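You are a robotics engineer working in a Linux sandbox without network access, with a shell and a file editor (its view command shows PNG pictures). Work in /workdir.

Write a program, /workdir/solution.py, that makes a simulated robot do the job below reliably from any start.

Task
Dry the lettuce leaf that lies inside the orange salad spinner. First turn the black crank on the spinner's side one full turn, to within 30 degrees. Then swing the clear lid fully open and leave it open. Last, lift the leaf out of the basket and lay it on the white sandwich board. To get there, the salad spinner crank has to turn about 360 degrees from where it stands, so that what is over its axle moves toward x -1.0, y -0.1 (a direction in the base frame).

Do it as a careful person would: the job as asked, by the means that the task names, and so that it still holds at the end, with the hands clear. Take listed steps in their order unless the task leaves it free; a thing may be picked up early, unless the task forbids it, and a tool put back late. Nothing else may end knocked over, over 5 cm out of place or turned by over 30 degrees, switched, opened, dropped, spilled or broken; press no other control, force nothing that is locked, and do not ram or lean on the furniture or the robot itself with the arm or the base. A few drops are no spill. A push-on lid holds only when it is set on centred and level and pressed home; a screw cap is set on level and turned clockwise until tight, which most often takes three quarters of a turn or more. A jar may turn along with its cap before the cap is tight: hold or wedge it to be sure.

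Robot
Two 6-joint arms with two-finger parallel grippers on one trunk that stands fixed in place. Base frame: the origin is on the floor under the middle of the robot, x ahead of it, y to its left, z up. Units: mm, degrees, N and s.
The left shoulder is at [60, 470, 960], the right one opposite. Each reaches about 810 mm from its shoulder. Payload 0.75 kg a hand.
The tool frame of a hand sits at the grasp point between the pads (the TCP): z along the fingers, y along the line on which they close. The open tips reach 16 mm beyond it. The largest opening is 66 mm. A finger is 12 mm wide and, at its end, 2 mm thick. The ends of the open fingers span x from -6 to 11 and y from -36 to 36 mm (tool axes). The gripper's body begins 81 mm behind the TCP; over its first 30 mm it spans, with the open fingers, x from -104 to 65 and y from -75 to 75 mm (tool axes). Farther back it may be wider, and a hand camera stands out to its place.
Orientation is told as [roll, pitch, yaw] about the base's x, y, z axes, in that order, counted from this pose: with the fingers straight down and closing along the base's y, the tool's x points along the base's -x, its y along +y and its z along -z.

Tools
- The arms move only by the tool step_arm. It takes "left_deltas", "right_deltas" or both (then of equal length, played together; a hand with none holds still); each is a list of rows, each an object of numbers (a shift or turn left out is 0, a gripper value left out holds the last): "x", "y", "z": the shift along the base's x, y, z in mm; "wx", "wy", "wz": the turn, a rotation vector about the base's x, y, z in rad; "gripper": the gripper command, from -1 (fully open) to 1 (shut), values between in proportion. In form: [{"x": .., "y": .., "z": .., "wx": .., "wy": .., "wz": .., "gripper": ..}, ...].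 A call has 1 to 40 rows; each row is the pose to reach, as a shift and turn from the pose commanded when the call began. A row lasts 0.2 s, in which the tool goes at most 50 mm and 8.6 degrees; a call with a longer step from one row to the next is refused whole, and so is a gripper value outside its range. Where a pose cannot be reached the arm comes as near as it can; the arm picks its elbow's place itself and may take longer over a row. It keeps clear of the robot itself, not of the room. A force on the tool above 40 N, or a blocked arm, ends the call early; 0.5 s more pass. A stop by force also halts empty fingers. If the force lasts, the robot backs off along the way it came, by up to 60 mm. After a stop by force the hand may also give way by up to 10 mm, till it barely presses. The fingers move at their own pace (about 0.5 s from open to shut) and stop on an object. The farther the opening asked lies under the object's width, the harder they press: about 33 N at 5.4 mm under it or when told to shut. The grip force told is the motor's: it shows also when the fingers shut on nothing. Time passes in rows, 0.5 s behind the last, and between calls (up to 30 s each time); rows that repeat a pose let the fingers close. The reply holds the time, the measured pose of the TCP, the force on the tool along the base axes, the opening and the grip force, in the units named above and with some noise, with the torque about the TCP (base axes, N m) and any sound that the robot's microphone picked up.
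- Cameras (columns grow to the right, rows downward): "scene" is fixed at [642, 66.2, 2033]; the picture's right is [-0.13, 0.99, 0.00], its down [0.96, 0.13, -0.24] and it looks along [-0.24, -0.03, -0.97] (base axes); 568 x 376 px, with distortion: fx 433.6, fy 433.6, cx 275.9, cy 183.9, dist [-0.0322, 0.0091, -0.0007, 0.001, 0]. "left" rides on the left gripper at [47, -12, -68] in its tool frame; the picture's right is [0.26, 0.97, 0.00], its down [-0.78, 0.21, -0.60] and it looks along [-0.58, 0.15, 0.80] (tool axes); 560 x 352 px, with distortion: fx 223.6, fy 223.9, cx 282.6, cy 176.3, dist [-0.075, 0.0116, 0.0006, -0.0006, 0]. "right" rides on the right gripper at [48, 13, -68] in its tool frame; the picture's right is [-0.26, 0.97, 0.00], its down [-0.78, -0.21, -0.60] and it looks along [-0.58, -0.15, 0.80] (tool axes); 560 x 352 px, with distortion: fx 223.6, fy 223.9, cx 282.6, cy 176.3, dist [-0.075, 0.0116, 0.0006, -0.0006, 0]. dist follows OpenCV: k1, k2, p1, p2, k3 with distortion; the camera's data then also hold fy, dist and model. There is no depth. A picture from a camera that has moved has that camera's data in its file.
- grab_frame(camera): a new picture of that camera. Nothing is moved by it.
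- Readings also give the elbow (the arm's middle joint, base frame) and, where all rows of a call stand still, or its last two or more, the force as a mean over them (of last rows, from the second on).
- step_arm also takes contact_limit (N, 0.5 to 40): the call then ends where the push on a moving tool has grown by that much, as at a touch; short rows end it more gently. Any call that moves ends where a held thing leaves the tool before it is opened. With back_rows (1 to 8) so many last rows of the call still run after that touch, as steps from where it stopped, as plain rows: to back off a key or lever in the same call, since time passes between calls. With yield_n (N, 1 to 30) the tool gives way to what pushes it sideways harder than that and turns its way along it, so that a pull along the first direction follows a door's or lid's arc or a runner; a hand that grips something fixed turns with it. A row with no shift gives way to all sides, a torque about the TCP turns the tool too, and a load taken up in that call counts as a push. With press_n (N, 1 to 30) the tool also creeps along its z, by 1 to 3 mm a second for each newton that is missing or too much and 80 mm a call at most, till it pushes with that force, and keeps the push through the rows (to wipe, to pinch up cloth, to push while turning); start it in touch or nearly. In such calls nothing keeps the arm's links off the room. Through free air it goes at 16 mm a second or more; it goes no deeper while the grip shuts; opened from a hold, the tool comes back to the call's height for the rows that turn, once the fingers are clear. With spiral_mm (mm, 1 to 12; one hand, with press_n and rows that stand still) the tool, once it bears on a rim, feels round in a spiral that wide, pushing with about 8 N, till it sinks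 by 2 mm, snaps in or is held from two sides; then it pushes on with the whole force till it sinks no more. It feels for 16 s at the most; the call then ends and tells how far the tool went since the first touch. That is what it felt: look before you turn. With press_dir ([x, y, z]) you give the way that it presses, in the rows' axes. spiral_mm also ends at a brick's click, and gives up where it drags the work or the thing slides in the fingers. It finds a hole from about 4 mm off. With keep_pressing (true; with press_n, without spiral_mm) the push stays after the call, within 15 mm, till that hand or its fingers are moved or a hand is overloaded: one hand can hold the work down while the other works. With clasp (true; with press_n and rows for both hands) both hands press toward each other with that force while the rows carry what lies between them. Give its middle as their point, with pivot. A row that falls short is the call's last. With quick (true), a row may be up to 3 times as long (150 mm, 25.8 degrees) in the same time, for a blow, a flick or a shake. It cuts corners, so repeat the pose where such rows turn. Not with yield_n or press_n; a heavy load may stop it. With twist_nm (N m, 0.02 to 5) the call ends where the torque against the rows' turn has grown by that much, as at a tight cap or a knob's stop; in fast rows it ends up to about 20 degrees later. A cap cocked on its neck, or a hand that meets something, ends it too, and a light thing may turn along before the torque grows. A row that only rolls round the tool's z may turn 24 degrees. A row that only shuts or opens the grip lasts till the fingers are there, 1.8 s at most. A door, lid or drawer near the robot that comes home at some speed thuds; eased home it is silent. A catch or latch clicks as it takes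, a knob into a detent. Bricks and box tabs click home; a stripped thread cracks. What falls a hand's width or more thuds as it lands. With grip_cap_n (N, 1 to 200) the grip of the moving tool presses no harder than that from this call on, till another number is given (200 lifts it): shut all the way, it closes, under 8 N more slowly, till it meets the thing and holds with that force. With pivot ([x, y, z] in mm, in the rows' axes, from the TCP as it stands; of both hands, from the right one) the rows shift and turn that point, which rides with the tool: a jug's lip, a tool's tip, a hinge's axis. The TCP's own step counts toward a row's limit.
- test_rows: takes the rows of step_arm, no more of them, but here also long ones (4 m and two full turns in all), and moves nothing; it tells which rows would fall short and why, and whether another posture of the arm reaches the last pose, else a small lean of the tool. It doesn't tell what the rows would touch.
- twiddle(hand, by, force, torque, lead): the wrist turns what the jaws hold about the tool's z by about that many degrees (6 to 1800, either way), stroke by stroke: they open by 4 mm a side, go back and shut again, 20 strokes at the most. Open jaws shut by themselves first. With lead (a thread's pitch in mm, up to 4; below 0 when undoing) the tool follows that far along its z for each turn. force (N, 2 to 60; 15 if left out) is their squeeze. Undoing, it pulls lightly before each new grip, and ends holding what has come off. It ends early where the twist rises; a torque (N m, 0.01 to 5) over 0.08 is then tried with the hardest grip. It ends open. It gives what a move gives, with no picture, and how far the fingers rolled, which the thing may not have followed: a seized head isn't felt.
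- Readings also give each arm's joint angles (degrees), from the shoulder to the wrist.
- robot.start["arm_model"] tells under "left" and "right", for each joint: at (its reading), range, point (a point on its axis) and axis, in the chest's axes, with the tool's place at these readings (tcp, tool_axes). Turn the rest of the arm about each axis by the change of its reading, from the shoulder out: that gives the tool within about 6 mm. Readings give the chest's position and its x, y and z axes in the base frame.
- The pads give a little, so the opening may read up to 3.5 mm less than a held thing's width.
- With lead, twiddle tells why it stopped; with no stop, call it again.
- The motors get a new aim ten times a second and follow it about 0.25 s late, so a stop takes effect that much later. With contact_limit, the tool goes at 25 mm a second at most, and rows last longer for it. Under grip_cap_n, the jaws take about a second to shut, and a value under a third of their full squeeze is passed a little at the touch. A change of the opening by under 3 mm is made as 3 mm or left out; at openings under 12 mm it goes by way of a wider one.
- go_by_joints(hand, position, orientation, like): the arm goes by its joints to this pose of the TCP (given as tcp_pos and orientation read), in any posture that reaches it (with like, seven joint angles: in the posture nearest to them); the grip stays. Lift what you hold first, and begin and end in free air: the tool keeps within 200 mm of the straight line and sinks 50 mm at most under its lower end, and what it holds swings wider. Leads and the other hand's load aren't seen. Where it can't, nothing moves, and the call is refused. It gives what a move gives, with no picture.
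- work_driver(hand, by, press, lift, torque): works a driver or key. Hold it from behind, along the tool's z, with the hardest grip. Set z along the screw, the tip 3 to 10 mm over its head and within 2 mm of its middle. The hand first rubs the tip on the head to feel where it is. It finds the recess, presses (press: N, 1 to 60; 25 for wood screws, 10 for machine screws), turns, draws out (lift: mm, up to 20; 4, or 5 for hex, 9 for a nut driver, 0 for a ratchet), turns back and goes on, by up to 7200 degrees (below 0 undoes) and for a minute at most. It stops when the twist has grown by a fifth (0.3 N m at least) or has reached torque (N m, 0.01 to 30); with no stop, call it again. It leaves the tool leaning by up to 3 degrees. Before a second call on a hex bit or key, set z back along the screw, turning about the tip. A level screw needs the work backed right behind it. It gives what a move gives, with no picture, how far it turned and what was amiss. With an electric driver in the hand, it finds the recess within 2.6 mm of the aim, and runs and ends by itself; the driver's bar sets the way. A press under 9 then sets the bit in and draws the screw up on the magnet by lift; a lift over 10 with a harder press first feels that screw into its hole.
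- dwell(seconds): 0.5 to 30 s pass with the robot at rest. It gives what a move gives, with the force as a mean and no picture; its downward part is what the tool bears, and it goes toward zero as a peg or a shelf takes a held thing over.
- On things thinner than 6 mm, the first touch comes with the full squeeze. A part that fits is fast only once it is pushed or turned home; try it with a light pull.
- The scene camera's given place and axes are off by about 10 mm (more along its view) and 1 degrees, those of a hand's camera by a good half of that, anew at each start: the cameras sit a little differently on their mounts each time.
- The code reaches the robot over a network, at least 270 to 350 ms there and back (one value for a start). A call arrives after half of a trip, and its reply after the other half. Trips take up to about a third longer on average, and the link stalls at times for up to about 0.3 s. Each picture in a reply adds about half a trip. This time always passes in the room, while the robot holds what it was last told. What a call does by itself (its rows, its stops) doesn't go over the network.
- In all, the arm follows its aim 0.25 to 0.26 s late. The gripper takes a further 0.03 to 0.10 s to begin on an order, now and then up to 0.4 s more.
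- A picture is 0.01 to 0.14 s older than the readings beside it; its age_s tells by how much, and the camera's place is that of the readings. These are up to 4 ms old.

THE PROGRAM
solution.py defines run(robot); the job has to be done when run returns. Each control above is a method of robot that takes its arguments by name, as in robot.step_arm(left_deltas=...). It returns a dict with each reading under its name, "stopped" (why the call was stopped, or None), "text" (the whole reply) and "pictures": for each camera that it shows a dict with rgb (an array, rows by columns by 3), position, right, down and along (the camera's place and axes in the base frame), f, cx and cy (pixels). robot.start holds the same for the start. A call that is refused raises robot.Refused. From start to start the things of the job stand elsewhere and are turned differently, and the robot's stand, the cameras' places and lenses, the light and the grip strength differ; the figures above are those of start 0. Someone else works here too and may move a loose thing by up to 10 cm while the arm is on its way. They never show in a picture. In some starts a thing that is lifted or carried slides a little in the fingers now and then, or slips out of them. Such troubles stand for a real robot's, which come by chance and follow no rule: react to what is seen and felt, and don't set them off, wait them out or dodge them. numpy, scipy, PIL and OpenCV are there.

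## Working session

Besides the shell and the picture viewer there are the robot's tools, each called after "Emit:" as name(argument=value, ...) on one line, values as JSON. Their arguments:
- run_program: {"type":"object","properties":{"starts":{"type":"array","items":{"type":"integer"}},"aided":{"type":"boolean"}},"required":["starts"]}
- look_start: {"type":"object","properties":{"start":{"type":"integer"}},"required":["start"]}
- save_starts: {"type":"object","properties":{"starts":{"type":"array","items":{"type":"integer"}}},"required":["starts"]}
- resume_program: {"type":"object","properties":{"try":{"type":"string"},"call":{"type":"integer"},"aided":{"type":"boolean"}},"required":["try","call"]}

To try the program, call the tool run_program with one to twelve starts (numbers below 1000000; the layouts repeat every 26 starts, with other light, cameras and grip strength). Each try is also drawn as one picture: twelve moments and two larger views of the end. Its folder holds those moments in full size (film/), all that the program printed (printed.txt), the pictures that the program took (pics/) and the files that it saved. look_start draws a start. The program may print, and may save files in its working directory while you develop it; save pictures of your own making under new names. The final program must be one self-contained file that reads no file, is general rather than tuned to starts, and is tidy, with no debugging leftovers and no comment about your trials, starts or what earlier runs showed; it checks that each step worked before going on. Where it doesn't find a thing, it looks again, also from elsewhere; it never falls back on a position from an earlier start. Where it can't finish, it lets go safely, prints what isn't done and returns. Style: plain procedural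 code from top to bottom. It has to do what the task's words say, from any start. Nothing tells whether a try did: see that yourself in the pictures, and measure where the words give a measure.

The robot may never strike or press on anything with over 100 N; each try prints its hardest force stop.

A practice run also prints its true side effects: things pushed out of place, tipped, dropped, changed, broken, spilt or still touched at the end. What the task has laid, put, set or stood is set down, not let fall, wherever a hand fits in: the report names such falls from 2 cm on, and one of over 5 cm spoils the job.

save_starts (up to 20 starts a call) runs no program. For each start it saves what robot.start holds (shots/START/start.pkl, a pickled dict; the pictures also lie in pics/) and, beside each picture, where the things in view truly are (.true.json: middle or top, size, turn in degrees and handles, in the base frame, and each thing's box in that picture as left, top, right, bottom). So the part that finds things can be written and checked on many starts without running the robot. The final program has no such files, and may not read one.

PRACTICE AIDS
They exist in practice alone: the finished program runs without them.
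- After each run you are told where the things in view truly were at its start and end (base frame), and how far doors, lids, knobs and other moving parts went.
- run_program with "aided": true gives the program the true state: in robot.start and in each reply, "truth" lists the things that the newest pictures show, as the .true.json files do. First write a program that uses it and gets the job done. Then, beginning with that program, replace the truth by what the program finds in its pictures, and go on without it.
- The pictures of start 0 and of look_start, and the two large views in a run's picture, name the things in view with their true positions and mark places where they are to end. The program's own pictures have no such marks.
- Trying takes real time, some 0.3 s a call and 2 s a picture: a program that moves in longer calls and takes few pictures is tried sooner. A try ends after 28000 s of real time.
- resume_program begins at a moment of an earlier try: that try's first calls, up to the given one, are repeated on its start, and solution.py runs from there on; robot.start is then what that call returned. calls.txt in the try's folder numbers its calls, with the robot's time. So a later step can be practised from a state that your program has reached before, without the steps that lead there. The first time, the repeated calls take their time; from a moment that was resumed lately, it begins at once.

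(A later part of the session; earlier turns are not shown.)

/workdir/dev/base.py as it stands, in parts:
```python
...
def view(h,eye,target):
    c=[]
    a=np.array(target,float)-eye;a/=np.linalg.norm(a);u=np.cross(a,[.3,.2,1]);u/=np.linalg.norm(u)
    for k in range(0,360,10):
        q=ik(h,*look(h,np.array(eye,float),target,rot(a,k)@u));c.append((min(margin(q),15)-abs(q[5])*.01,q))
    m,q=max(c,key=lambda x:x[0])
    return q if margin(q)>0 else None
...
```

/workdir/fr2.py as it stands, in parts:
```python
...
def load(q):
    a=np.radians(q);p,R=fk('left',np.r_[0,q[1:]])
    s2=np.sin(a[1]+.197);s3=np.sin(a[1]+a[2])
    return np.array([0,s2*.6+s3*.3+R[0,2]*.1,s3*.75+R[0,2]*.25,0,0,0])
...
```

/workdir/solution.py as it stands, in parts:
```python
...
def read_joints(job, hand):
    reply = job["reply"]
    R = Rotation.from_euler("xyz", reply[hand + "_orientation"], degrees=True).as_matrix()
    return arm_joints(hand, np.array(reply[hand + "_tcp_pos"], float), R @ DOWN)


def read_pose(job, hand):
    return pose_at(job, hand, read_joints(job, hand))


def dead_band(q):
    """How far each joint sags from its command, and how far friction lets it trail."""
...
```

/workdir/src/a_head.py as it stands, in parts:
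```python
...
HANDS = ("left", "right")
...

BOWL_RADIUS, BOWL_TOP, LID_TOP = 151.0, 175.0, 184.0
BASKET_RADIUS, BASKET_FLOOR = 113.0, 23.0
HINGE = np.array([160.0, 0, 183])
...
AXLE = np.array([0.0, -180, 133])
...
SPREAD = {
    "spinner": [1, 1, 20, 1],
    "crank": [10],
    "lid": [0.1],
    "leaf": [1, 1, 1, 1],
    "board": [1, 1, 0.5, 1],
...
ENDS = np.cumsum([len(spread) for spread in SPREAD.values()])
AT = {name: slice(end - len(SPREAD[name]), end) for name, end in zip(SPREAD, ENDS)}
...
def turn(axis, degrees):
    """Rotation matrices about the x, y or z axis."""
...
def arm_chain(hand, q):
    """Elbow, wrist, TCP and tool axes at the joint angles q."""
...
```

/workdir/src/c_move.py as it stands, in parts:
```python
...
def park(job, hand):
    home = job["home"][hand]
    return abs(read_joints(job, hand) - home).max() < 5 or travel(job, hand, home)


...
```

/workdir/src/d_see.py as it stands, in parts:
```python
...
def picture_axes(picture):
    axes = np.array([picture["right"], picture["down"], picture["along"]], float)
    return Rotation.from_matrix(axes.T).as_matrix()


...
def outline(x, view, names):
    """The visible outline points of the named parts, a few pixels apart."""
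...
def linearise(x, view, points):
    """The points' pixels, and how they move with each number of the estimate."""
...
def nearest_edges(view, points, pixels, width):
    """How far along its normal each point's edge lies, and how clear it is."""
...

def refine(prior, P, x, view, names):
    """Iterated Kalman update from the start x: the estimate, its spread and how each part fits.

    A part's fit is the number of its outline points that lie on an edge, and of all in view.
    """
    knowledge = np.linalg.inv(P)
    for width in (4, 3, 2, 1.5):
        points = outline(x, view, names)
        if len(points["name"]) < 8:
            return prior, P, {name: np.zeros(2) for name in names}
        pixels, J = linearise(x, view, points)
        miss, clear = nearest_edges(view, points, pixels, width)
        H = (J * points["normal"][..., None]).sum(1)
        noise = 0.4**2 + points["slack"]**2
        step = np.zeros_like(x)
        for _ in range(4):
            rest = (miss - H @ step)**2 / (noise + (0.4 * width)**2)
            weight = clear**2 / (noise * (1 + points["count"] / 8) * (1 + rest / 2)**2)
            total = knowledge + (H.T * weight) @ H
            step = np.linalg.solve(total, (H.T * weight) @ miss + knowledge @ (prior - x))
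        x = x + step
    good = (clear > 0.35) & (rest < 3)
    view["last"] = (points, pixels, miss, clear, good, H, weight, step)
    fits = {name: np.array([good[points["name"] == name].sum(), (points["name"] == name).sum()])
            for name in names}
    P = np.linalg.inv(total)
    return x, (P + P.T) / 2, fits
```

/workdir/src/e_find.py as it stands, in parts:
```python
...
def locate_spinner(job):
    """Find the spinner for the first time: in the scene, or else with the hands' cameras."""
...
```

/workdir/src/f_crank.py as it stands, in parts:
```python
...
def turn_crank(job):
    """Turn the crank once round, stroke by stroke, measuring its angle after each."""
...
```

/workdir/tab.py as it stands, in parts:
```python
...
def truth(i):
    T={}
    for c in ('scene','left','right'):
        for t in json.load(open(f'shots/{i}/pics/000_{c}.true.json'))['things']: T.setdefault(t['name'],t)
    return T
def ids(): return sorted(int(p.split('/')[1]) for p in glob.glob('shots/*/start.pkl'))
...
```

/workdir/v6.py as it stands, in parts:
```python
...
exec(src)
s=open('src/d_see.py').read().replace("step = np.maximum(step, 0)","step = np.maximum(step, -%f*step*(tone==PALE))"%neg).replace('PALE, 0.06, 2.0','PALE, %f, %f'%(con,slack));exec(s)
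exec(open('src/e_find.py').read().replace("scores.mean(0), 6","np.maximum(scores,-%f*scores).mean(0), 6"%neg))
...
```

```bash
cd /workdir && cat src/e_find.py src/f_crank.py src/g_lid.py
```

```text
# ---------------------------------------------------------------- finding things

def loosened(P, name, spread):
    """The covariance P with more doubt about one thing."""
    P = P.copy()
    P[AT[name], AT[name]] += np.diag(np.square(spread))
    return P


def guessed(x, name, value):
    x = x.copy()
    x[AT[name]] = value
    return x


def doubt(job, name, spread):
    job["P"] = loosened(job["P"], name, spread)


def assume(job, name, value, spread):
    """Replace all that is known about one thing."""
    job["x"][AT[name]] = value
    job["P"][AT[name]] = job["P"][:, AT[name]] = 0
    doubt(job, name, spread)


def fit(x, P, view, names, searches=2):
    """The best of a direct fit and some searches."""
    starts = [x] + [search(x, P, view, names, seed) for seed in range(searches)]
    return max((refine(x, P, start, view, names) for start in starts), key=lambda r: r["merit"])


def share(result, *names):
    """The share of these parts' outline that a fit has found in the picture."""
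    good, seen = sum(result["fits"][name] for name in names)
    return good / (seen + 3)


def accept(job, result):
    job["x"], job["P"] = result["x"], result["P"]


def take_view(job, camera):
    """A new picture; a hand camera's mount is checked against the fingers that it shows."""
    view = make_view(job, camera, job["robot"].grab_frame(camera=camera)["pictures"][camera])
    if camera in HANDS:
        play = camera + " play"
        kept = np.exp(-length(view["joints"] - job["last look"][camera]) / 60)
        job["last look"][camera] = view["joints"]
        job["x"][AT[play]] *= kept
        job["P"][AT[play]] *= kept
        job["P"][:, AT[play]] *= kept
        doubt(job, play, np.sqrt(1 - kept**2) * np.array(SPREAD[play]))
        result = fit(job["x"], job["P"], view, FINGERS)
        if min(share(result, "finger +"), share(result, "finger -")) > 0.6:
            accept(job, result)
    return view


def track(job, view, extra=()):
    """Update the estimate from a view and return the fit; None if the spinner was not seen."""
    names = spinner_parts(job["x"]) + extra
    result = fit(job["x"], loosened(job["P"], "spinner", [0.5, 0.5, 0, 0.15]), view, names)
    if share(result, *names) < 0.7:
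        moved = fit(job["x"], loosened(job["P"], "spinner", [25, 25, 0, 8]), view, names, 3)
        if moved["merit"] > result["merit"] + 12 and share(moved, *names) > 0.6:
            result = moved
    if share(result, *names) < 0.5 and view["camera"] == "scene":
        result = find_spinner(job, view) or result
    if share(result, *names) < 0.42:
        return None
    accept(job, result)
    return result


def look(job, hand, extra=()):
    """Track with the scene camera and then with a hand's, and return the hand's fit."""
    track(job, take_view(job, "scene"))
    return track(job, take_view(job, hand), extra)


def points_at(x, view, frame, pixels, height):
    """Where the rays through some pixels meet a level plane of a frame."""
    picture = view["picture"]
    lens = np.array([[picture["f"], 0, picture["cx"]],
                     [0, picture.get("fy", picture["f"]), picture["cy"]], [0, 0, 1]])
    flat = cv2.undistortPoints(np.array(pixels, float)[:, None], lens,
                               np.array(picture.get("dist", np.zeros(5)), float))[:, 0]
    origin, axes = frames(x, view)[frame]
    eye, rays = -origin @ axes, np.c_[flat, np.ones(len(flat))] @ axes
    return eye + rays * (height - eye[2]) / np.minimum(rays[:, 2:], -1e-3)


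def flat_scores(x, view, frame, places, edge, outward, part):
    """The signed contrast at each point of a level outline, for many places (x, y, z, turn)."""
    origin, axes = frames(x, view)[frame]
    R = flip(turn("z", places[:, 3]))
    on, off = (to_pixels(view["picture"], origin + (places[:, None, :3] + points @ R) @ axes.T)
               for points in (edge, edge + outward))
    smooth = cv2.GaussianBlur(view["tones"][PARTS[part]["tone"]], (0, 0), 1.0)
    step = 2.5 * unit(off - on)
    jump = sample(smooth, on - step) - sample(smooth, on + step)
    return np.where(in_picture(view, on), jump / np.hypot(jump, PARTS[part]["contrast"]), 0.2)


def best_places(places, scores, count, apart):
    chosen = []
    for _ in range(count):
        chosen.append(places[scores.argmax()])
        scores = np.where(length(places - chosen[-1]) < apart, -np.inf, scores)
    return chosen


def best_guesses(guesses, view, names, count):
    """The estimates whose outlines lie nearest to edges in the picture."""
    merits = []
    for x in guesses:
        points = outline(x, view, names)
        score = edge_score(view, points, project(x, view, points)[:, None], 3)[:, 0]
        merits.append((score / np.sqrt(points["count"] + 20)).sum())
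    return [guesses[k] for k in np.argsort(merits)[-count:]]


def find_spinner(job, view):
    """Search a whole picture for the bowl's round top, then for its turn: a fit, or None."""
    x, names = job["x"], spinner_parts(job["x"])
    rows, columns = view["rgb"].shape[:2]
    grid = np.mgrid[0:columns:3, 0:rows:3].reshape(2, -1).T
    tops = points_at(x, view, "base", grid[::len(grid) // 32000 + 1], pose_of(x)[0][2] + LID_TOP)
    places = np.c_[tops - [0, 0, LID_TOP], np.zeros(len(tops))][length(tops[:, :2]) < 1300]
    if not len(places):
        return None
    rim, within = (abs(flat_scores(x, view, "base", places, rings((radius, LID_TOP)),
                                   rings((1, 0)), "bowl")) for radius in (BOWL_RADIUS, 60))
    P = loosened(job["P"], "spinner", [15, 15, 0, 6])
    results = []
    for place in best_places(places, (rim - 0.6 * within).mean(1), 5, 40):
        turned = [guessed(x, "spinner", place + [0, 0, 0, a]) for a in range(-180, 180, 8)]
        results += [fit(guess, P, view, names, 1) for guess in best_guesses(turned, view, names, 2)]
    result = max(results, key=lambda r: sum(share(r, name) for name in names))
    found = share(result, *names) > 0.55 and share(result, *FITTINGS) > 0.45
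    return result if found else None


def find_board(job, view):
    """Search the table beside the crank for the board's rectangle."""
    x = job["x"]
    places = np.mgrid[-200:251:9, -480:-230:9, 0:1, -27:28:3].reshape(4, -1).T
    places = places + [0, 0, BOARD_TOP, 0]
    steps = np.linspace(-0.85, 0.85, 14)
    edge = np.vstack([block(steps, (-1, 1), (0,)), block((-1, 1), steps, (0,))])
    scores = flat_scores(x, view, "spinner", places, edge * [*BOARD_HALF, 0], np.trunc(edge),
                         "board")
    P = loosened(job["P"], "board", [8, 8, 0, 3])
    results = [fit(guessed(x, "board", place), P, view, spinner_parts(x) + ("board",), 1)
               for place in best_places(places, scores.mean(1), 6, 15) + [x[AT["board"]]]]
    result = max(results, key=lambda r: share(r, "board"))
    if share(result, "board") < 0.6:
        return False
    assume(job, "board", result["x"][AT["board"]], SPREAD["board"])
    return True


def board_margin(x, points):
    """How far inside the board's edge points of the spinner's frame lie."""
    origin, axes = pose_of(x, "board")
    return (BOARD_HALF - abs((points - origin) @ axes)[..., :2]).min(-1)


def ground(x, point):
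    """The height of what lies under a point: the basket's floor, the board or the table."""
    if length(point[:2]) < BASKET_RADIUS:
        return BASKET_FLOOR
    return BOARD_TOP if board_margin(x, point) > 0 else 0.0


def find_leaf(job, view):
    """Fit the leaf's outline to each green patch near the spinner, and keep the best."""
    x = job["x"]
    green = cv2.GaussianBlur(view["tones"][GREEN], (0, 0), 1.5)
    mask = (green > np.median(green).clip(0, 0.15) + 0.2).astype(np.uint8)
    stats, middles = cv2.connectedComponentsWithStats(mask)[2:]
    P = loosened(job["P"], "leaf", [10, 10, 0, 10])
    results = []
    for k in 1 + np.argsort(-stats[1:, cv2.CC_STAT_AREA])[:4]:
        point = points_at(x, view, "spinner", middles[[k]], BASKET_FLOOR)[0]
        point = points_at(x, view, "spinner", middles[[k]], ground(x, point) + LEAF_HALF[2])[0]
        if stats[k, cv2.CC_STAT_AREA] > 25 and length(point) < 700:
            turned = [guessed(x, "leaf", [*point, a]) for a in range(0, 180, 15)]
            results += [fit(guess, P, view, ("leaf",))
                        for guess in best_guesses(turned, view, ("leaf",), 2)]
    results = [result for result in results if share(result, "leaf") > 0.55]
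    if results:
        accept(job, max(results, key=lambda r: r["merit"]))
    return bool(results)


def overlook(job, hand, target, distance, steep=50, seed=0):
    """Park the other hand, and bring this one's camera to look down on a target."""
    random = np.random.default_rng(seed)
    R = aimed(*random.uniform([-180, 20, -180], [180, 90, 180], (8000, 3)).T)
    offset, axes = job["mount"][hand]
    sight = R @ axes @ unit(np.array([0, -0.3, 1]))
    q = joints_for(job, hand, target - distance * sight - R @ offset, R)
    q = q[(ease(q) > 8) & (-sight[:, 2] > np.sin(np.radians(steep)))]
    q = q[np.argsort(length(q - read_joints(job, hand)))[:200]]
    q = q[clearance(job, hand, q) > 45]
    other = HANDS[hand == "left"]
    return len(q) > 0 and park(job, other) and travel(job, hand, q[0])


def survey(job, hand):
    """Have a hand's camera find the spinner from above, from other places if need be."""
    for seed, (distance, steep) in enumerate(((300, 50), (260, 65), (340, 35))):
        if overlook(job, hand, np.array([-20, -70, LID_TOP]), distance, steep, seed):
            track(job, take_view(job, "scene"))
            view = take_view(job, hand)
            result = track(job, view) or find_spinner(job, view)
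            if result:
                accept(job, result)
                job["hand"] = hand
                return True
    return False


def locate_spinner(job):
    """Find the spinner for the first time: in the scene, or else with the hands' cameras."""
    for camera, swing in (("scene", 0), ("scene", 0), ("left", -35), ("right", 35),
                          ("left", 30), ("right", -30)):
        if swing:
            follow(job, camera, joint_path([read_joints(job, camera),
                                            job["home"][camera] + [swing, 0, -20, 0, 0, 0]]))
        result = find_spinner(job, take_view(job, camera))
        if result:
            accept(job, result)
            return True
    return False


# ---------------------------------------------------------------- the crank

STAND_OFF = 48.0


def stroke_poses(start, sweeps, R, carry):
    """Tool poses that hold the handle while the crank turns on from start by each of sweeps.

    The handle does not spin on its pin, so the tool turns along by the share carry.
    """
    p = AXLE + turn("y", -start - sweeps) @ [0, -50, CRANK_RADIUS]
    return p, turn("y", -carry * sweeps) @ R


def plan_stroke(job, wanted):
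    """The hand, tool axes, carry and sweep of the best next stroke, or None."""
    start = job["x"][AT["crank"]][0]
    sweeps = np.linspace(0, wanted / np.ceil(wanted / 125), 13)
    lean, swing, roll, carry = np.mgrid[-40:91:10, -180:180:10, -90:91:180, 0.5:1.1:0.25].reshape(4, -1)
    first = turn("y", -swing) @ turn("x", lean) @ DOWN @ turn("z", roll)
    p, R = stroke_poses(start, sweeps, first[:, None], carry[:, None])
    options = []
    for hand in HANDS:
        on, off = (joints_for(job, hand, p - back * R[..., 2], R) for back in (0, STAND_OFF))
        room = np.minimum(ease(on), ease(off))
        room[:, 1:][abs(np.diff(on, axis=1)).max(2) > 2.2 * sweeps[1]] = -1
        room = np.minimum.accumulate(room, 1)
        usable = np.flatnonzero(room[:, 2] > 0)
        gap = clearance(job, hand, on[usable], ("handle",), start + sweeps)
        gap = np.minimum.accumulate(gap, 1)
        detour = abs(off[:, 0] - read_joints(job, hand)).max(1)
        for k, free in zip(usable, gap):
            for end in np.flatnonzero((room[k] > 0) & (free > 9))[2:]:
                merit = (sweeps[end] * carry[k] + 2 * min(room[k, end], 14)
                         + 1.5 * min(free[end], 20) - 0.12 * detour[k]
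                         + 25 * (hand == job["hand"]))
                options.append((merit, hand, k, end))
    if not options:
        return None
    _, hand, k, end = max(options)
    return hand, first[k], carry[k], sweeps[end]


def make_stroke(job, hand, first, carry, sweep, goal):
    """Take the handle, turn the crank on by sweep but not past goal, and let go again."""
    p, R = stroke_poses(job["x"][AT["crank"]][0], 0, first, carry)
    if not travel(job, hand, joints_for(job, hand, p - STAND_OFF * R[:, 2], R)):
        return False
    seen = look(job, hand)
    p, R = stroke_poses(job["x"][AT["crank"]][0], 0, first, carry)
    if not seen or length(p - STAND_OFF * R[:, 2] - read_pose(job, hand)[0]) > 22:
        return False
    turned = False
    if glide(job, hand, p, R, 8):
        track(job, take_view(job, hand))
        start = job["x"][AT["crank"]][0]
        sweep = goal - start if goal - start < sweep + 6 else sweep
        p, R = stroke_poses(start, np.linspace(0, sweep, int(abs(sweep) / 3.5) + 2), first, carry)
        if glide(job, hand, p[0], R[0]) and 15 < set_grip(job, hand, 0, FIRM) < 32:
            turned = follow(job, hand, joints_for(job, hand, p, R))
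            x, _, z = (read_pose(job, hand)[0] - AXLE) @ turn("y", -start)
            assume(job, "crank", start + np.degrees(np.arctan2(-x, z)), [4])
    set_grip(job, hand, OPEN, FIRM)
    doubt(job, "spinner", [3, 3, 0, 1])
    p, R = read_pose(job, hand)
    glide(job, hand, p - STAND_OFF * R[:, 2], R)
    return bool(look(job, hand)) and turned


def turn_crank(job):
    """Turn the crank once round, stroke by stroke, measuring its angle after each."""
    stroke = plan_stroke(job, 360)
    if not stroke or not survey(job, stroke[0]):
        return False
    goal = job["x"][AT["crank"]][0] + 360
    for _ in range(20):
        wanted = goal - job["x"][AT["crank"]][0]
        stroke = wanted > 6 and plan_stroke(job, wanted)
        if not stroke:
            break
        if stroke[0] != job["hand"] or not make_stroke(job, *stroke, goal):
            doubt(job, "crank", [5])
            if not survey(job, stroke[0]):
                return False
    return abs(goal - job["x"][AT["crank"]][0]) < 25


# ---------------------------------------------------------------- the lid

# The rows of a lid course at which lifting, closing in, unhooking and pushing end.
LID_STAGES = (16, 24, 30, 62)


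def lid_course(side, finger, slant, late_slant, late_pitch, end_place, end_heading, end_pitch):
    """Rows of lid angle, TCP, tool axes and opening that swing the lid open.

    The knob cannot be held all the way, and the lid drops when let go. So one finger hooks
    under the knob's head from the given side and lifts, the other closes in under the rim and
    takes the lid over, and then pushes it past its balance.
    """
    level = 90 - 90 * side * finger
    keys = np.array([[0, slant, 22, 18, 0, OPEN],
                     [25, late_slant, late_pitch, 60, 0, OPEN],
                     [25, late_slant, late_pitch, 60, 0, 32 + late_pitch],
                     [25, late_slant, late_pitch, 60, 22, 32 + late_pitch]])
    rows = np.arange(LID_STAGES[2] + 1)
    angle, slants, pitch, roll, back, opening = (
        np.interp(rows, [0, *LID_STAGES[:3]], column) for column in keys.T)
    R = turn("y", angle) @ aimed(-side * slants, pitch, level + side * roll)
    hook = [KNOB_X, 0, 191.5] - 7 * turn("z", -side * slant)[:, 0] + np.outer(back, [0.2, side, 0])
    p = with_lid(angle, hook) - apply(R, fingertip(finger, opening))

    share = np.linspace(0, 1, LID_STAGES[3] - LID_STAGES[2] + 1)[1:]
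    push_angle = angle[-1] + share * (99 - angle[-1])
    push_opening = np.minimum(opening[-1] + 130 * share, OPEN)
    end_R = aimed(-side * end_heading, end_pitch, level + side * (90 - end_place))
    push_R = from_vector(np.outer(share, to_vector(end_R @ R[-1].T))) @ R[-1]
    x, y, z = with_lid(-angle[-1], p[-1] + R[-1] @ fingertip(-finger, opening[-1]))
    first_place = np.degrees(np.arctan2(side * y, -x))
    place = np.radians(first_place + share**2 * (end_place - first_place))
    early = np.minimum(4 * share, 1)
    out = np.hypot(x, y) + early * (115 - np.hypot(x, y))
    prop = np.c_[-out * np.cos(place), side * out * np.sin(place), z + early * (BOWL_TOP - 2 - z)]
    push_p = with_lid(push_angle, prop) - apply(push_R, fingertip(-finger, push_opening))
    return (np.r_[angle, push_angle], np.r_[p, push_p], np.r_[R, push_R],
            np.r_[opening, push_opening])


def plan_lid(job):
    """The hand and course that leave the joints and the hand the most room, or None."""
    random = np.random.default_rng(1)
    count = 2500
    slant = random.uniform(38, 76, count)
    choices = np.c_[random.choice([-1, 1], (count, 2)), slant,
                    np.maximum(slant + random.uniform(-16, 4, count), 30),
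                    random.uniform([5, 15, -50, -15], [15, 70, 60, 25], (count, 4))]
    angle, p, R, opening = map(np.array, zip(*(lid_course(*choice) for choice in choices)))
    ranked = []
    for hand in HANDS:
        q = joints_for(job, hand, p, R)
        room = ease(q).min(1)
        travel = abs(np.diff(q, axis=1)).max(2)
        merit = (np.minimum(room, 12) - 0.15 * abs(slant - 54) - 0.05 * choices[:, 5]
                 - 0.06 * travel[:, :LID_STAGES[2]].sum(1) - 0.02 * travel.sum(1))
        ranked += [(merit[k], hand, k) for k in np.flatnonzero((room > 0) & (travel.max(1) < 12))]
    for _, hand, k in sorted(ranked, reverse=True)[:150]:
        q = joints_for(job, hand, p[k], R[k])
        if clearance(job, hand, q, ignore=("lid", "knob", "bowl"), lid=angle[k]).min() > 12:
            return hand, choices[k]
    return None
```

```bash
cd /workdir && cat dev/log.py vd.py p1.py mont.py; ls dev runs
```

```text
import pickle, types
np.set_printoptions(precision=1, suppress=True, linewidth=200)
LOG = []
def logged(robot):
    last = dict(robot.start); LOG.append(('start', dict(last), None))
    def wrap(name):
        def f(**kw):
            r = getattr(robot, name)(**kw)
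            if name == 'grab_frame': e = dict(last, **r)
            else: last.clear(); last.update(r); e = dict(r)
            LOG.append((name, e, kw))
            x = [l for l in r['text'].split('\n') if not l.startswith(('left_', 'right_', 'chest', 'taken', 'left joints', 'right joints', 'clock'))]
            if x: print('  [call %d]' % (len(LOG) - 1), ' | '.join(x)[:200])
            return r
        return f
    return types.SimpleNamespace(start=robot.start, Refused=robot.Refused, **{n: wrap(n) for n in ('step_arm', 'grab_frame', 'dwell', 'test_rows', 'go_by_joints')})
def save(): pickle.dump(LOG, open('log.pkl', 'wb'))
def things(r): return {x['name']: x for x in r.get('truth') or []}
def true_spinner(T):
    c = T['salad spinner crank']; l = T['salad spinner lid']
    d = np.array(l['pivot']) - np.array(c['pivot']); yaw = np.degrees(np.arctan2(d[1], d[0]) - np.arctan2(180, 160))
    R = turn('z', yaw)
    return np.r_[(np.array(l['pivot']) - R @ HINGE + np.array(c['pivot']) - R @ AXLE) / 2, yaw]
def aided_job(robot):
    robot = logged(robot)
    job = {'robot': robot, 'reply': robot.start, 'x': np.zeros(ENDS[-1]), 'command': {}}
    for h in HANDS:
        q = read_joints(job, h); job['command'][h] = arm_chain(h, q - .8 * dead_band(q)[0])[2:]
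    job['x'][AT['spinner']] = true_spinner(things(robot.start))
    return job
import glob,time,sys,copy
exec(''.join(open(f).read() for f in sorted(glob.glob('src/*.py'))+['dev/log.py']))
from PIL import Image
def job_of(start):
    job={'reply':start,'x':np.zeros(ENDS[-1]),'P':np.diag(np.concatenate(list(SPREAD.values())).astype(float)**2),'mount':{}}
    for h in HANDS:
        p,R=arm_chain(h,read_joints(job,h))[2:];pic=start['pictures'][h]
        job['mount'][h]=((pic['position']-p)@R,R.T@picture_axes(pic))
    return job
def setvar(P,name,s):
    a=AT[name];P[a,:]=0;P[:,a]=0;P[a,a]=np.diag(np.broadcast_to(np.array(s,float)**2,a.stop-a.start))
def draw(view,x=None,names=None,s=2,text='',x0=None):
    im=cv2.resize(np.array(view['picture']['rgb'],np.uint8),None,fx=s,fy=s,interpolation=cv2.INTER_CUBIC)
    def dots(px,c):
        for u in px: cv2.circle(im,tuple(np.round(((u+.5)*s-.5)*8).astype(int)),8,c,-1,cv2.LINE_AA,3)
    if x0 is not None: dots(project(x0,view,outline(x0,view,names)),(60,60,255))
    if x is not None: dots(project(x,view,outline(x,view,names)),(0,255,255))
    elif 'last' in view:
        pts,px,miss,clear,good=view['last'][:5];dots(px[good],(0,255,0));dots(px[~good],(255,0,255))
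    cv2.putText(im,text,(4,14),0,.45,(255,255,0));return im
def sheet(ims,cols,out='m.png'):
    h=max(i.shape[0] for i in ims);w=max(i.shape[1] for i in ims)
    M=np.zeros((h*((len(ims)+cols-1)//cols),w*cols,3),np.uint8)
    for j,i in enumerate(ims): M[h*(j//cols):h*(j//cols)+i.shape[0],w*(j%cols):w*(j%cols)+i.shape[1]]=i
    Image.fromarray(M).save(out)
def fs(f): return ' '.join('%s %d/%d'%(k[:4],*v) for k,v in f.items() if v[1])
exec(open('vd.py').read())
L=pickle.load(open('stands.pkl','rb'))
HOME=np.array([0,-19.3,90.9,0,108.8,0])
def read_joints(job,h): return job['q'][h]
def fake(i):
    job={'x':np.zeros(ENDS[-1]),'q':{h:HOME for h in HANDS},'load':{h:np.zeros((0,3)) for h in HANDS},'hand':None};job['x'][:4]=L[i]['sp'];job['x'][AT['board']]=np.r_[L[i]['board'],L[i]['byaw']];return job
IDS=[0,1,2,4,5,6,9,10,13,16,19,25,26,31,34,66,69,86]
if __name__=='__main__':
  for i in IDS:
    job=fake(i);a=0;out=[];t=time.time()
    while a<354:
        s=plan_stroke(job,360-a)
        if not s: out.append('STUCK at %d'%a);break
        h,R,c,sw=s;job['hand']=h;p,RR=stroke_poses(a,np.linspace(0,sw,9),R,c);q=joints_for(job,h,p-STAND_OFF*RR[...,2],RR);w=plan_way(job,h,q[0])
        out.append('%s %.0f c%.2f lean%.0f x%+.0f e%.0f w%s'%(h[0],sw,c,np.degrees(np.arcsin(R[1,2])),np.sign(R[1,0]),ease(joints_for(job,h,p,RR)).min(),None if w is None else len(w)))
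        a+=sw;job['x'][4]=a;job['q'][h]=q[-1]
    print(i,L[i]['sp'][:2].round(),' | '.join(out),'%.1fs'%(time.time()-t))
import sys,glob
from PIL import Image,ImageDraw
def mont(files,out,cols=3,scale=1):
    ims=[Image.open(f).convert('RGB') for f in files]
    w=int(max(i.width for i in ims)*scale);h=int(max(i.height for i in ims)*scale)
    M=Image.new('RGB',(w*cols,h*((len(ims)+cols-1)//cols)))
    for j,(i,f) in enumerate(zip(ims,files)):
        i=i.resize((int(i.width*scale),int(i.height*scale)),Image.BICUBIC)
        ImageDraw.Draw(i).text((3,3),f[-40:],fill=(255,255,0))
        M.paste(i,(w*(j%cols),h*(j//cols)))
    M.save(out)
if __name__=='__main__': mont(sys.argv[4:],sys.argv[1],int(sys.argv[2]),float(sys.argv[3]))
dev:
base.py
collect.py
d_see_param.py
e1.py
e2.py
e3.py
e4.py
e5.py
e6.py
e7.py
e8.py
log.py

runs:
006_start0
007_start0
008_start0
009_start0
009_start1
009_start2
009_start3
010_start6
011_start0
012_start16
013_start0
013_start10
013_start15
013_start17
013_start2
013_start6
014_start0
014_start15
014_start6
015_start15
016_start15
```

View /workdir/start0/pics/000_scene.png

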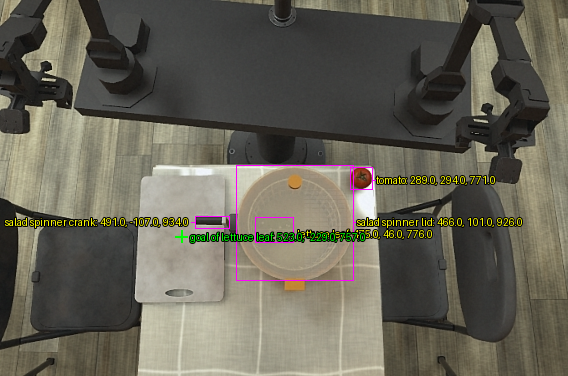

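```bash
cd /workdir && cat dev/e7.py dev/e8.py; ls runs/016_start15 runs/016_start15/pics; cat runs/016_start15/printed.txt | head -40; cat shots/0/pics/*scene*.true.json | head -80; cat stands.py
```

```text
def line(job,h,p,R,step=20,opening=None,**o):
    return follow(job,h,joints_for(job,h,*between(read_pose(job,h),(p,R),step)),opening,**o)
def st(job,tag):
    T=things(job['reply']);h=job['h']
    try: print(tag,'lid',T['salad spinner lid']['now'],'sp',true_spinner(T),'F',job['reply'][h+'_force'],job['reply'][h+'_opening'],job['reply'].get('heard'))
    except Exception as e: print(tag,e)
def run(robot):
    job=aided_job(robot);robot=job['robot']
    h,c=plan_lid(job);job['h']=h;print(h,c)
    ang,p,R,w=lid_course(*c)
    back=-unit(R[0][:,2]*[1,1,0])
    pre=p[0]+35*back+[0,0,10]
    follow(job,h,plan_way(job,h,joints_for(job,h,pre+[0,0,30],R[0])))
    line(job,h,pre,R[0]);robot.grab_frame(camera=h)
    line(job,h,p[0]+18*back,R[0],6);robot.grab_frame(camera=h)
    line(job,h,p[0],R[0],4);robot.grab_frame(camera=h);robot.grab_frame(camera='scene');st(job,'in')
    a=1
    for b in (8,16,24,30,38,50,62):
        follow(job,h,joints_for(job,h,p[a:b+1],R[a:b+1]),w[a:b+1]);a=b+1
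        st(job,b);robot.grab_frame(camera=h);robot.grab_frame(camera='scene')
    line(job,h,p[-1]-50*R[-1][:,2],R[-1]);st(job,'back')
    save()
def line(job,h,p,R,step=20,opening=None,**o):
    return follow(job,h,joints_for(job,h,*between(read_pose(job,h),(np.array(p,float),R),step)),opening,**o)
def st(job,tag):
    T=things(job['reply']);h=job['h'];o,A=pose_of(job['x'])
    try: print(tag,'leaf',(np.array(T['lettuce leaf']['centre'])-o)@A,T['lettuce leaf'],'tcp',read_pose(job,h)[0],'F',job['reply'][h+'_force'],job['reply'][h+'_opening'],job['reply'][h+'_finger_force'],job['reply'].get('heard'))
    except Exception as e: print(tag,e)
def run(robot):
    job=aided_job(robot);robot=job['robot'];h=job['h']='left'
    job['x'][AT['lid']]=100
    R=aimed(-90,75,180);print(R)
    g=np.array([0,-55,26.])-16*R[:,2]
    q=joints_for(job,h,g+[0,0,190],R);follow(job,h,plan_way(job,h,q));settle(job,h,q)
    for dy in (0,25,38):
        G=g+[0,dy,0]
        line(job,h,G+[0,0,30],R)
        line(job,h,G,R,4);robot.grab_frame(camera=h);st(job,'down')
        job['reply']=robot.step_arm(left_deltas=[{'gripper':1}],grip_cap_n=3);st(job,'shut')
        job['reply']=robot.dwell(seconds=1.5);robot.grab_frame(camera=h);st(job,'shut')
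        line(job,h,G+[0,0,60],R,6);robot.grab_frame(camera=h);st(job,'up')
        job['reply']=robot.dwell(seconds=5);st(job,'wait')
        line(job,h,G,R,6);job['reply']=robot.step_arm(left_deltas=[{'gripper':-1}]);st(job,'open')
        line(job,h,G+[0,0,30],R)
    save()
runs/016_start15:
calls.txt
film
film.png
log.pkl
pics
printed.txt
solution.py

runs/016_start15/pics:
046_left.json
046_left.png
050_left.json
050_left.png
052_left.json
052_left.png
061_left.json
061_left.png
065_left.json
065_left.png
068_left.json
068_left.png
077_left.json
077_left.png
081_left.json
081_left.png
083_left.json
083_left.png
[[ 0.  -1.   0. ]
 [-1.  -0.  -0.3]
 [ 0.3  0.  -1. ]]
down leaf [  0.3 -55.   30. ] {'name': 'lettuce leaf', 'centre': [488.0, 177.0, 779.0], 'size': [60.0, 100.0, 14.0], 'yaw': 0.0, 'tilt': 0, 'foot_top_z': [772.0, 786.0]} tcp [ -0.8 -50.9  41.2] F [6.3, -3.0, 5.1] 66.1 0.0 None
shut leaf [  0.3 -54.   30. ] {'name': 'lettuce leaf', 'centre': [488.0, 178.0, 779.0], 'size': [60.0, 100.0, 14.0], 'yaw': 0.0, 'tilt': 0, 'foot_top_z': [772.0, 786.0]} tcp [ -0.9 -50.7  40.2] F [-8.1, 5.0, 3.4] 58.5 2.8 None
shut leaf [  0.3 -54.   30. ] {'name': 'lettuce leaf', 'centre': [488.0, 178.0, 779.0], 'size': [60.0, 100.0, 14.0], 'yaw': 0.0, 'tilt': 0, 'foot_top_z': [772.0, 786.0]} tcp [ -1.  -50.7  40.1] F [-10.7, 4.9, 4.9] 58.5 2.6 None
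up leaf [  0.3 -56.   92. ] {'name': 'lettuce leaf', 'centre': [488.0, 176.0, 841.0], 'size': [60.0, 100.0, 14.0], 'yaw': 0.0, 'tilt': 0, 'foot_top_z': [834.0, 849.0]} tcp [ -1.1 -51.7 102.3] F [-2.7, 2.7, -9.9] 58.5 2.5 None
wait leaf [  0.3 -56.   93. ] {'name': 'lettuce leaf', 'centre': [488.0, 176.0, 842.0], 'size': [60.0, 100.0, 14.0], 'yaw': -1.0, 'tilt': 0, 'foot_top_z': [835.0, 849.0]} tcp [ -1.1 -51.7 102.7] F [-1.7, 0.9, -8.6] 58.5 2.3 None
open leaf [  0.3 -54.   30. ] {'name': 'lettuce leaf', 'centre': [488.0, 178.0, 779.0], 'size': [60.0, 100.0, 14.0], 'yaw': 0.0, 'tilt': 0, 'foot_top_z': [772.0, 786.0]} tcp [ -0.8 -50.7  40.4] F [0.7, -0.8, 1.8] 66.1 0.1 None
down leaf [  0.3 -54.   30. ] {'name': 'lettuce leaf', 'centre': [488.0, 178.0, 779.0], 'size': [60.0, 100.0, 14.0], 'yaw': 0.0, 'tilt': 0, 'foot_top_z': [772.0, 786.0]} tcp [ -1.3 -27.   41.5] F [0.2, -0.7, 6.1] 66.1 0.1 None
shut leaf [  0.3 -54.   30. ] {'name': 'lettuce leaf', 'centre': [488.0, 178.0, 779.0], 'size': [60.0, 100.0, 14.0], 'yaw': 0.0, 'tilt': 0, 'foot_top_z': [772.0, 786.0]} tcp [ -1.5 -27.6  40.5] F [4.4, -0.4, 5.2] 58.5 2.4 None
shut leaf [  0.3 -54.   30. ] {'name': 'lettuce leaf', 'centre': [488.0, 178.0, 779.0], 'size': [60.0, 100.0, 14.0], 'yaw': 0.0, 'tilt': 0, 'foot_top_z': [772.0, 786.0]} tcp [ -1.5 -27.5  40.5] F [4.3, -1.1, 6.0] 58.5 2.5 None
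up leaf [  1.3 -53.   92. ] {'name': 'lettuce leaf', 'centre': [489.0, 179.0, 841.0], 'size': [60.0, 100.0, 14.0], 'yaw': 0.0, 'tilt': 0, 'foot_top_z': [833.0, 848.0]} tcp [  0.5 -25.7 101.9] F [-3.5, 1.4, -9.4] 58.5 2.7 None
wait leaf [  1.3 -53.   92. ] {'name': 'lettuce leaf', 'centre': [489.0, 179.0, 841.0], 'size': [60.0, 100.0, 14.0], 'yaw': 0.0, 'tilt': 0, 'foot_top_z': [834.0, 848.0]} tcp [  0.6 -25.7 102.4] F [-3.8, 0.4, -8.3] 58.5 1.8 None
open leaf [  0.3 -54.   30. ] {'name': 'lettuce leaf', 'centre': [488.0, 178.0, 779.0], 'size': [60.0, 100.0, 14.0], 'yaw': 0.0, 'tilt': 0, 'foot_top_z': [772.0, 786.0]} tcp [ -0.8 -27.3  42.1] F [1.9, -0.7, 0.8] 66.1 0.0 None
down leaf [  1.3 -54.   32. ] {'name': 'lettuce leaf', 'centre': [489.0, 178.0, 781.0], 'size': [60.0, 100.0, 14.0], 'yaw': 1.0, 'tilt': 3, 'foot_top_z': [772.0, 789.0]} tcp [ -4.8 -27.1  52. ] F [-7.2, -8.0, 15.9] 65.7 0.1 None
shut leaf [  0.3 -54.   30. ] {'name': 'lettuce leaf', 'centre': [488.0, 178.0, 779.0], 'size': [60.0, 100.0, 14.0], 'yaw': 1.0, 'tilt': 1, 'foot_top_z': [772.0, 787.0]} tcp [ -3.5 -27.5  51.8] F [-1.3, -10.1, 13.9] 56.6 2.6 None
shut leaf [  0.3 -54.   30. ] {'name': 'lettuce leaf', 'centre': [488.0, 178.0, 779.0], 'size': [60.0, 100.0, 14.0], 'yaw': 1.0, 'tilt': 1, 'foot_top_z': [772.0, 787.0]} tcp [ -3.4 -27.5  51.8] F [-2.4, -10.8, 14.1] 56.2 2.8 None
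up leaf [  1.3 -54.   30. ] {'name': 'lettuce leaf', 'centre': [489.0, 178.0, 779.0], 'size': [60.0, 100.0, 14.0], 'yaw': 2.0, 'tilt': 0, 'foot_top_z': [772.0, 786.0]} tcp [ -0.6 -12.6 104.2] F [-1.4, 0.2, -7.5] 24.3 0.0 None
wait leaf [  1.3 -54.   30. ] {'name': 'lettuce leaf', 'centre': [489.0, 178.0, 779.0], 'size': [60.0, 100.0, 14.0], 'yaw': 2.0, 'tilt': 0, 'foot_top_z': [772.0, 786.0]} tcp [  1.1 -11.8 105.4] F [-0.6, -0.5, -6.6] 1.1 0.0 None
open leaf [-15.7 -51.1  30. ] {'name': 'lettuce leaf', 'centre': [472.0, 181.0, 779.0], 'size': [60.0, 100.0, 14.0], 'yaw': 12.0, 'tilt': 0, 'foot_top_z': [772.0, 786.0]} tcp [ -2.1 -27.2  52.9] F [-2.4, 0.5, -0.2] 65.7 0.0 None
{"time_s": 0.0, "things": [{"name": "salad spinner crank", "centre": [491.0, -107.0, 934.0], "handles": [[492.0, -123.0, 944.0]], "moves": "turns", "axis": [0.1, -0.99, 0.0], "pivot": [488.0, -78.0, 879.0], "now": -0.0, "shut_open": [0.0, 360.0], "box": [195, 216, 229, 228]}, {"name": "salad spinner lid", "centre": [466.0, 101.0, 926.0], "handles": [[370.0, 91.0, 956.0]], "moves": "turns", "axis": [-0.1, 0.99, 0.0], "pivot": [629.0, 117.0, 929.0], "now": -0.0, "shut_open": [0.0, 100.0], "box": [236, 165, 353, 280]}, {"name": "lettuce leaf", "centre": [475.0, 46.0, 776.0], "size": [60.0, 100.0, 14.0], "yaw": 6.0, "tilt": 0, "foot_top_z": [769.0, 783.0], "box": [255, 217, 293, 242]}, {"name": "board", "top": [523.0, -229.0, 757.0], "size": [350.0, 234.0], "yaw": 7.0}, {"name": "tomato", "centre": [289.0, 294.0, 771.0], "size": [66.0, 66.0, 50.0], "yaw": 6.0, "tilt": 0, "foot_top_z": [746.0, 796.0], "box": [350, 167, 372, 189]}]}import tab,pickle,numpy as np
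L={}
for i in tab.ids():
    T=tab.truth(i);O,yaw,R=tab.frame(T);b=T['board']
    L[i]=dict(sp=np.r_[O,np.degrees(yaw)],board=R.T@(np.array(b['top'])-O),byaw=(b['yaw']-np.degrees(yaw)+90)%180-90)
pickle.dump(L,open('stands.pkl','wb'))
np.set_printoptions(precision=0,suppress=True)
for i in L: print(i,L[i]['sp'],L[i]['board'][:2],round(L[i]['byaw']),end='\n' if i%2 else '   |   ')
```

```bash
cd /workdir && python3 - <<'E'
import re
s=open('src/d_see.py').read()
old=s[s.index('def refine('):]
new='''def refine(prior, P, x, view, names):
    """Iterated Kalman update from the start x: the estimate, its spread and how well it fits.

    A part's fit is the number of its outline points that lie on an edge, and of all in view.
    """
    knowledge = np.linalg.inv(P)
    for width in (4, 3, 2, 1.5):
        points = outline(x, view, names)
        if len(points["name"]) < 8:
            return {"x": prior, "P": P, "fits": dict.fromkeys(names, np.zeros(2)), "merit": -1e6}
        pixels, J = linearise(x, view, points)
        miss, clear = nearest_edges(view, points, pixels, width)
        H = (J * points["normal"][..., None]).sum(1)
        noise = 0.4**2 + points["slack"]**2
        step = np.zeros_like(x)
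        for _ in range(4):
            rest = (miss - H @ step)**2 / (noise + (0.4 * width)**2)
            weight = clear**2 / (noise * (1 + points["count"] / 8) * (1 + rest / 2)**2)
            total = knowledge + (H.T * weight) @ H
            step = np.linalg.solve(total, (H.T * weight) @ miss + knowledge @ (prior - x))
        x = x + step
    good = (clear > 0.35) & (rest < 3)
    fits = {name: np.array([good[points["name"] == name].sum(), (points["name"] == name).sum()])
            for name in names}
    merit = (sum(6 * found / np.sqrt(seen + 20) for found, seen in fits.values())
             - 0.5 * (x - prior) @ knowledge @ (x - prior))
    P = np.linalg.inv(total)
    return {"x": x, "P": (P + P.T) / 2, "fits": fits, "merit": merit}
'''
s=s.replace(old,new)
open('src/d_see.py','w').write(s)
E
cat > src/i_run.py <<'E'


# ---------------------------------------------------------------- the job

def new_job(robot):
    """What the program keeps: the last reply, the estimate, and each hand's command and load."""
    job = {"robot": robot, "reply": robot.start, "hand": None, "x": np.zeros(ENDS[-1]),
           "P": np.diag(np.concatenate(list(SPREAD.values()))**2),
           "home": {}, "last look": {}, "command": {}, "mount": {}, "load": {}}
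    job["x"][AT["spinner"]] = [0, 0, TABLE_HEIGHT, 0]
    for hand in HANDS:
        q = job["home"][hand] = job["last look"][hand] = read_joints(job, hand)
        p, R = arm_chain(hand, q)[2:]
        picture = robot.start["pictures"][hand]
        job["mount"][hand] = ((picture["position"] - p) @ R, R.T @ picture_axes(picture))
        job["command"][hand] = arm_chain(hand, q - 0.8 * dead_band(q)[0])[2:]
        job["load"][hand] = np.zeros((0, 3))
    return job
E
sed -i 's/^BOWL_RADIUS, BOWL_TOP/TABLE_HEIGHT = 750.0\nBOWL_RADIUS, BOWL_TOP/' src/a_head.py
cat > dev/log.py <<'E'
import pickle, types, time, traceback
np.set_printoptions(precision=1, suppress=True, linewidth=200)
LOG = []
TRUE = {}
JOBS = []
def logged(robot):
    last = dict(robot.start); LOG.append(('start', dict(last), None, None)); TRUE.update(things(last))
    def wrap(name):
        def f(**kw):
            r = getattr(robot, name)(**kw)
            if name == 'grab_frame': e = dict(last, **r)
            else: last.clear(); last.update(r); e = dict(r)
            TRUE.update(things(r))
            state = None
            if JOBS and name == 'grab_frame':
                import copy
                state = copy.deepcopy({k: v for k, v in JOBS[0].items() if k not in ('robot', 'reply')})
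            LOG.append((name, e, kw, state))
            x = [l for l in r['text'].split('\n') if not l.startswith(('left_', 'right_', 'chest', 'taken', 'left joints', 'right joints', 'clock'))]
            if x: print('  [call %d]' % (len(LOG) - 1), ' | '.join(x)[:200])
            return r
        return f
    return types.SimpleNamespace(start=robot.start, Refused=robot.Refused, **{n: wrap(n) for n in ('step_arm', 'grab_frame', 'dwell', 'test_rows', 'go_by_joints')})
def save(): pickle.dump(LOG, open('log.pkl', 'wb'))
def things(r): return {x['name']: x for x in r.get('truth') or []}
def true_spinner(T):
    c = T['salad spinner crank']; l = T['salad spinner lid']
    d = np.array(l['pivot']) - np.array(c['pivot']); yaw = np.degrees(np.arctan2(d[1], d[0]) - np.arctan2(180, 160))
    R = turn('z', yaw)
    return np.r_[(np.array(l['pivot']) - R @ HINGE + np.array(c['pivot']) - R @ AXLE) / 2, yaw]
def true_leaf(T):
    s = true_spinner(T); l = T['lettuce leaf']
    return np.r_[(np.array(l['centre']) - s[:3]) @ turn('z', s[3]), (l['yaw'] + 90 - s[3]) % 180, l['tilt']]
def fs(f): return ' '.join('%s %d/%d' % (k[:4], *v) for k, v in f.items() if v[1])
def state_line(job):
    x = job['x']; t = 'cr %.1f lid %.1f' % (x[4], x[5])
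    if x[AT['leaf']].any(): t += ' leaf %s' % x[AT['leaf']]
    try:
        t += ' | dsp %s true cr %s lid %s' % (x[:4] - true_spinner(TRUE), TRUE['salad spinner crank']['now'], TRUE['salad spinner lid']['now'])
        if x[AT['leaf']].any(): t += ' leaf %s' % true_leaf(TRUE)
    except KeyError: t += ' sp %s' % x[:4]
    return t
DEPTH = [0]
def traced(name):
    f = globals()[name]
    def g(job, *a, **k):
        DEPTH[0] += 1; t = time.process_time()
        try: r = f(job, *a, **k)
        finally: DEPTH[0] -= 1
        arg = [v['camera'] if isinstance(v, dict) and 'camera' in v else np.round(v, 1) if isinstance(v, float) else v for v in a if not isinstance(v, (np.ndarray, list, tuple)) and not (isinstance(v, dict) and 'camera' not in v)]
        if isinstance(r, dict) and 'fits' in r: res = fs(r['fits'])
        elif isinstance(r, tuple): res = ' '.join(str(np.round(v, 2) if not isinstance(v, str) else v) for v in r if isinstance(v, str) or (not isinstance(v, (tuple, list, dict)) and np.size(v) < 9))
        else: res = str(r)[:60]
        extra = state_line(job) if name in ('track', 'find_leaf', 'find_spinner') else ''
        if name in ('glide', 'set_grip'): extra = 'at %s F %s' % (read_pose(job, a[0])[0], job['reply'][a[0] + '_force'])
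        if name == 'find_board': extra = str(job['x'][AT['board']])
        print('%s#%d t%.0f %s(%s) -> %s %s [%.1fs]' % (' ' * DEPTH[0], len(LOG) - 1, job['reply']['clock'], ','.join(map(str, arg)), name and res, '', extra, time.process_time() - t) if 0 else
              '%s#%d t%.0f %s(%s) -> %s  %s [%.1fs]' % (' ' * DEPTH[0], len(LOG) - 1, job['reply']['clock'], name, ','.join(map(str, arg)), res, extra, time.process_time() - t))
        return r
    globals()[name] = g
def trace_all():
    for n in ('track find_spinner find_board find_leaf overlook survey locate_spinner travel glide set_grip plan_stroke make_stroke turn_crank '
              'plan_lid swing_lid open_lid measure_lid plan_pick plan_lay pick_leaf lay_leaf move_leaf locate_leaf leaf_on_board').split():
        if n in globals(): traced(n)
    f = new_job
    def g(robot):
        JOBS.append(f(robot)); return JOBS[0]
    globals()['new_job'] = g
E
cat > dev/t1.py <<'E'
def run(robot):
    trace_all()
    try:
        job=new_job(logged(robot))
        locate_spinner(job) and turn_crank(job)
        for h in HANDS: park(job,h)
    except Exception: traceback.print_exc(file=__import__('sys').stdout)
    save()
E
cat src/*.py dev/log.py dev/t1.py > solution.py; python3 -c "
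import tab
print(set((tab.truth(i)['salad spinner crank']['now'],tab.truth(i)['salad spinner lid']['now']) for i in tab.ids()))
import solution"
```

```text
{(-0.0, -0.0)}
```

Emit:
run_program(starts=[0], aided=true)

```text
start 0: the program ran to its end; ended at 105 s after 42 calls; force stops 0; side effects: leaf was dragged, not carried; picture: runs/017_start0/film.png
truly, at the start (base frame, mm): salad spinner crank middle [491.0, -107.0, 934.0], turned to -0.0 degrees (shut 0.0, open 360.0); salad spinner lid middle [466.0, 101.0, 926.0], turned to -0.0 degrees (shut 0.0, open 100.0); lettuce leaf middle [475.0, 46.0, 776.0], turned 6.0 degrees; board top [523.0, -229.0, 757.0], turned 7.0 degrees; tomato middle [289.0, 294.0, 771.0], turned 6.0 degrees
truly, at the end (base frame, mm): salad spinner crank middle [491.0, -107.0, 934.0], turned to 359.1 degrees (shut 0.0, open 360.0); salad spinner lid middle [466.0, 100.0, 926.0], turned to -0.0 degrees (shut 0.0, open 100.0); lettuce leaf middle [470.0, 46.0, 776.0], turned 1.0 degrees; board top [523.0, -229.0, 757.0], turned 7.0 degrees; tomato middle [289.0, 294.0, 771.0], turned 6.0 degrees
truly, parts that move: salad spinner crank turns from 0 (shut) to 360 (open) degrees: -0 at the start, -0 to 359.1 on the way, 359.1 at the end; salad spinner lid turns from 0 (shut) to 100 (open) degrees: -0 at the start, -0 to -0 on the way, -0 at the end; salad spinner basket turns from 0 (shut) to 360 (open) degrees: -0 at the start, -0 to 1795.3 on the way, 1795.3 at the end
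 -> gear 27/27 hand 28/38 bowl 22/23  cr 119.4 lid 0.0 | dsp [-6.8  2.6 -1.8  0.7] true cr 119.6 lid -0.0 [0.2s]
  #21 t51 glide(right,8) -> True  at [ -56.4 -230.5  100.4] F [4.3, 0.8, 5.2] [0.0s]
  #22 t51 track(right) -> gear 29/33 hand 48/51 bowl 22/23  cr 119.4 lid 0.0 | dsp [-6.7  2.8 -1.9  0.7] true cr 119.6 lid -0.0 [0.2s]
  #23 t53 glide(right) -> True  at [ -56.2 -230.   101.1] F [-18.6, -7.5, 4.3] [0.0s]
  #24 t57 set_grip(right,0,10.0) -> 23.8  at [ -56.4 -229.9  101.2] F [-11.1, -5.1, 3.5] [0.0s]
  #26 t66 set_grip(right,66.0,10.0) -> 65.5  at [  55.8 -229.   101.1] F [-12.2, -5.4, 7.5] [0.0s]
  #27 t68 glide(right) -> True  at [  25.3 -264.9  106.6] F [10.8, 5.6, -13.1] [0.0s]
  #28 t68 track(scene) -> knob 16/16 hing 15/16 gear 5/9 hand 12/12 bowl 31/48  cr 237.7 lid 0.0 | dsp [-7.   2.7 -1.9  0.8] true cr 238.2 lid -0.0 [0.1s]
  #29 t68 track(right) -> hing 5/6 gear 33/34 hand 37/38 bowl 17/23  cr 238.2 lid 0.0 | dsp [-7.3  2.9 -1.9  0.7] true cr 238.2 lid -0.0 [0.2s]
 #29 t68 make_stroke(right,1.0,120.1,359.9) -> True   [1.6s]
 #29 t68 plan_stroke(121.7) -> right 1.0 121.7   [0.4s]
  #30 t77 travel(right) -> True   [0.1s]
  #31 t77 track(scene) -> knob 16/16 hing 15/16 gear 5/9 hand 11/11 bowl 27/48  cr 238.2 lid 0.0 | dsp [-7.3  2.8 -1.8  0.7] true cr 238.2 lid -0.0 [0.2s]
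  #32 t77 track(right) -> hing 22/22 gear 48/55 hand 68/68 bowl 13/27  cr 238.2 lid 0.0 | dsp [-7.4  2.8 -1.8  0.7] true cr 238.2 lid -0.0 [0.2s]
  #33 t80 glide(right,8) -> True  at [  55.6 -230.6   98.6] F [-15.8, -7.0, 7.4] [0.0s]
  #34 t80 track(right) -> hing 23/23 gear 52/55 hand 48/48 bowl 12/30  cr 238.1 lid 0.0 | dsp [-7.5  2.8 -1.9  0.7] true cr 238.2 lid -0.0 [0.2s]
  #35 t82 glide(right) -> True  at [  54.7 -230.1   97.6] F [5.4, 1.4, 3.5] [0.0s]
  #36 t86 set_grip(right,0,10.0) -> 23.8  at [  53.5 -229.6   96.9] F [-5.3, -1.1, 4.7] [0.0s]
  #38 t96 set_grip(right,66.0,10.0) -> 65.5  at [   0.9 -230.3  197.8] F [-4.1, -1.3, 1.8] [0.0s]
  #39 t98 glide(right) -> True  at [  -1.8 -274.6  181.4] F [4.0, 2.0, 4.8] [0.0s]
  #40 t98 track(scene) -> knob 16/16 hing 17/18 gear 6/9 hand 17/18 bowl 31/49  cr 359.0 lid 0.0 | dsp [-7.2  2.4 -1.9  0.8] true cr 359.1 lid -0.0 [0.1s]
  #41 t98 track(right) -> hing 25/26 gear 12/18 hand 27/35 bowl 2/64 rim 28/37  cr 358.9 lid 0.0 | dsp [-7.2  2.5 -1.8  0.8] true cr 359.1 lid -0.0 [0.6s]
 #41 t98 make_stroke(right,1.0,121.7,359.9) -> True   [1.9s]
#41 t98 turn_crank() -> True   [8.3s]
#42 t105 travel(right) -> True   [0.1s]
```

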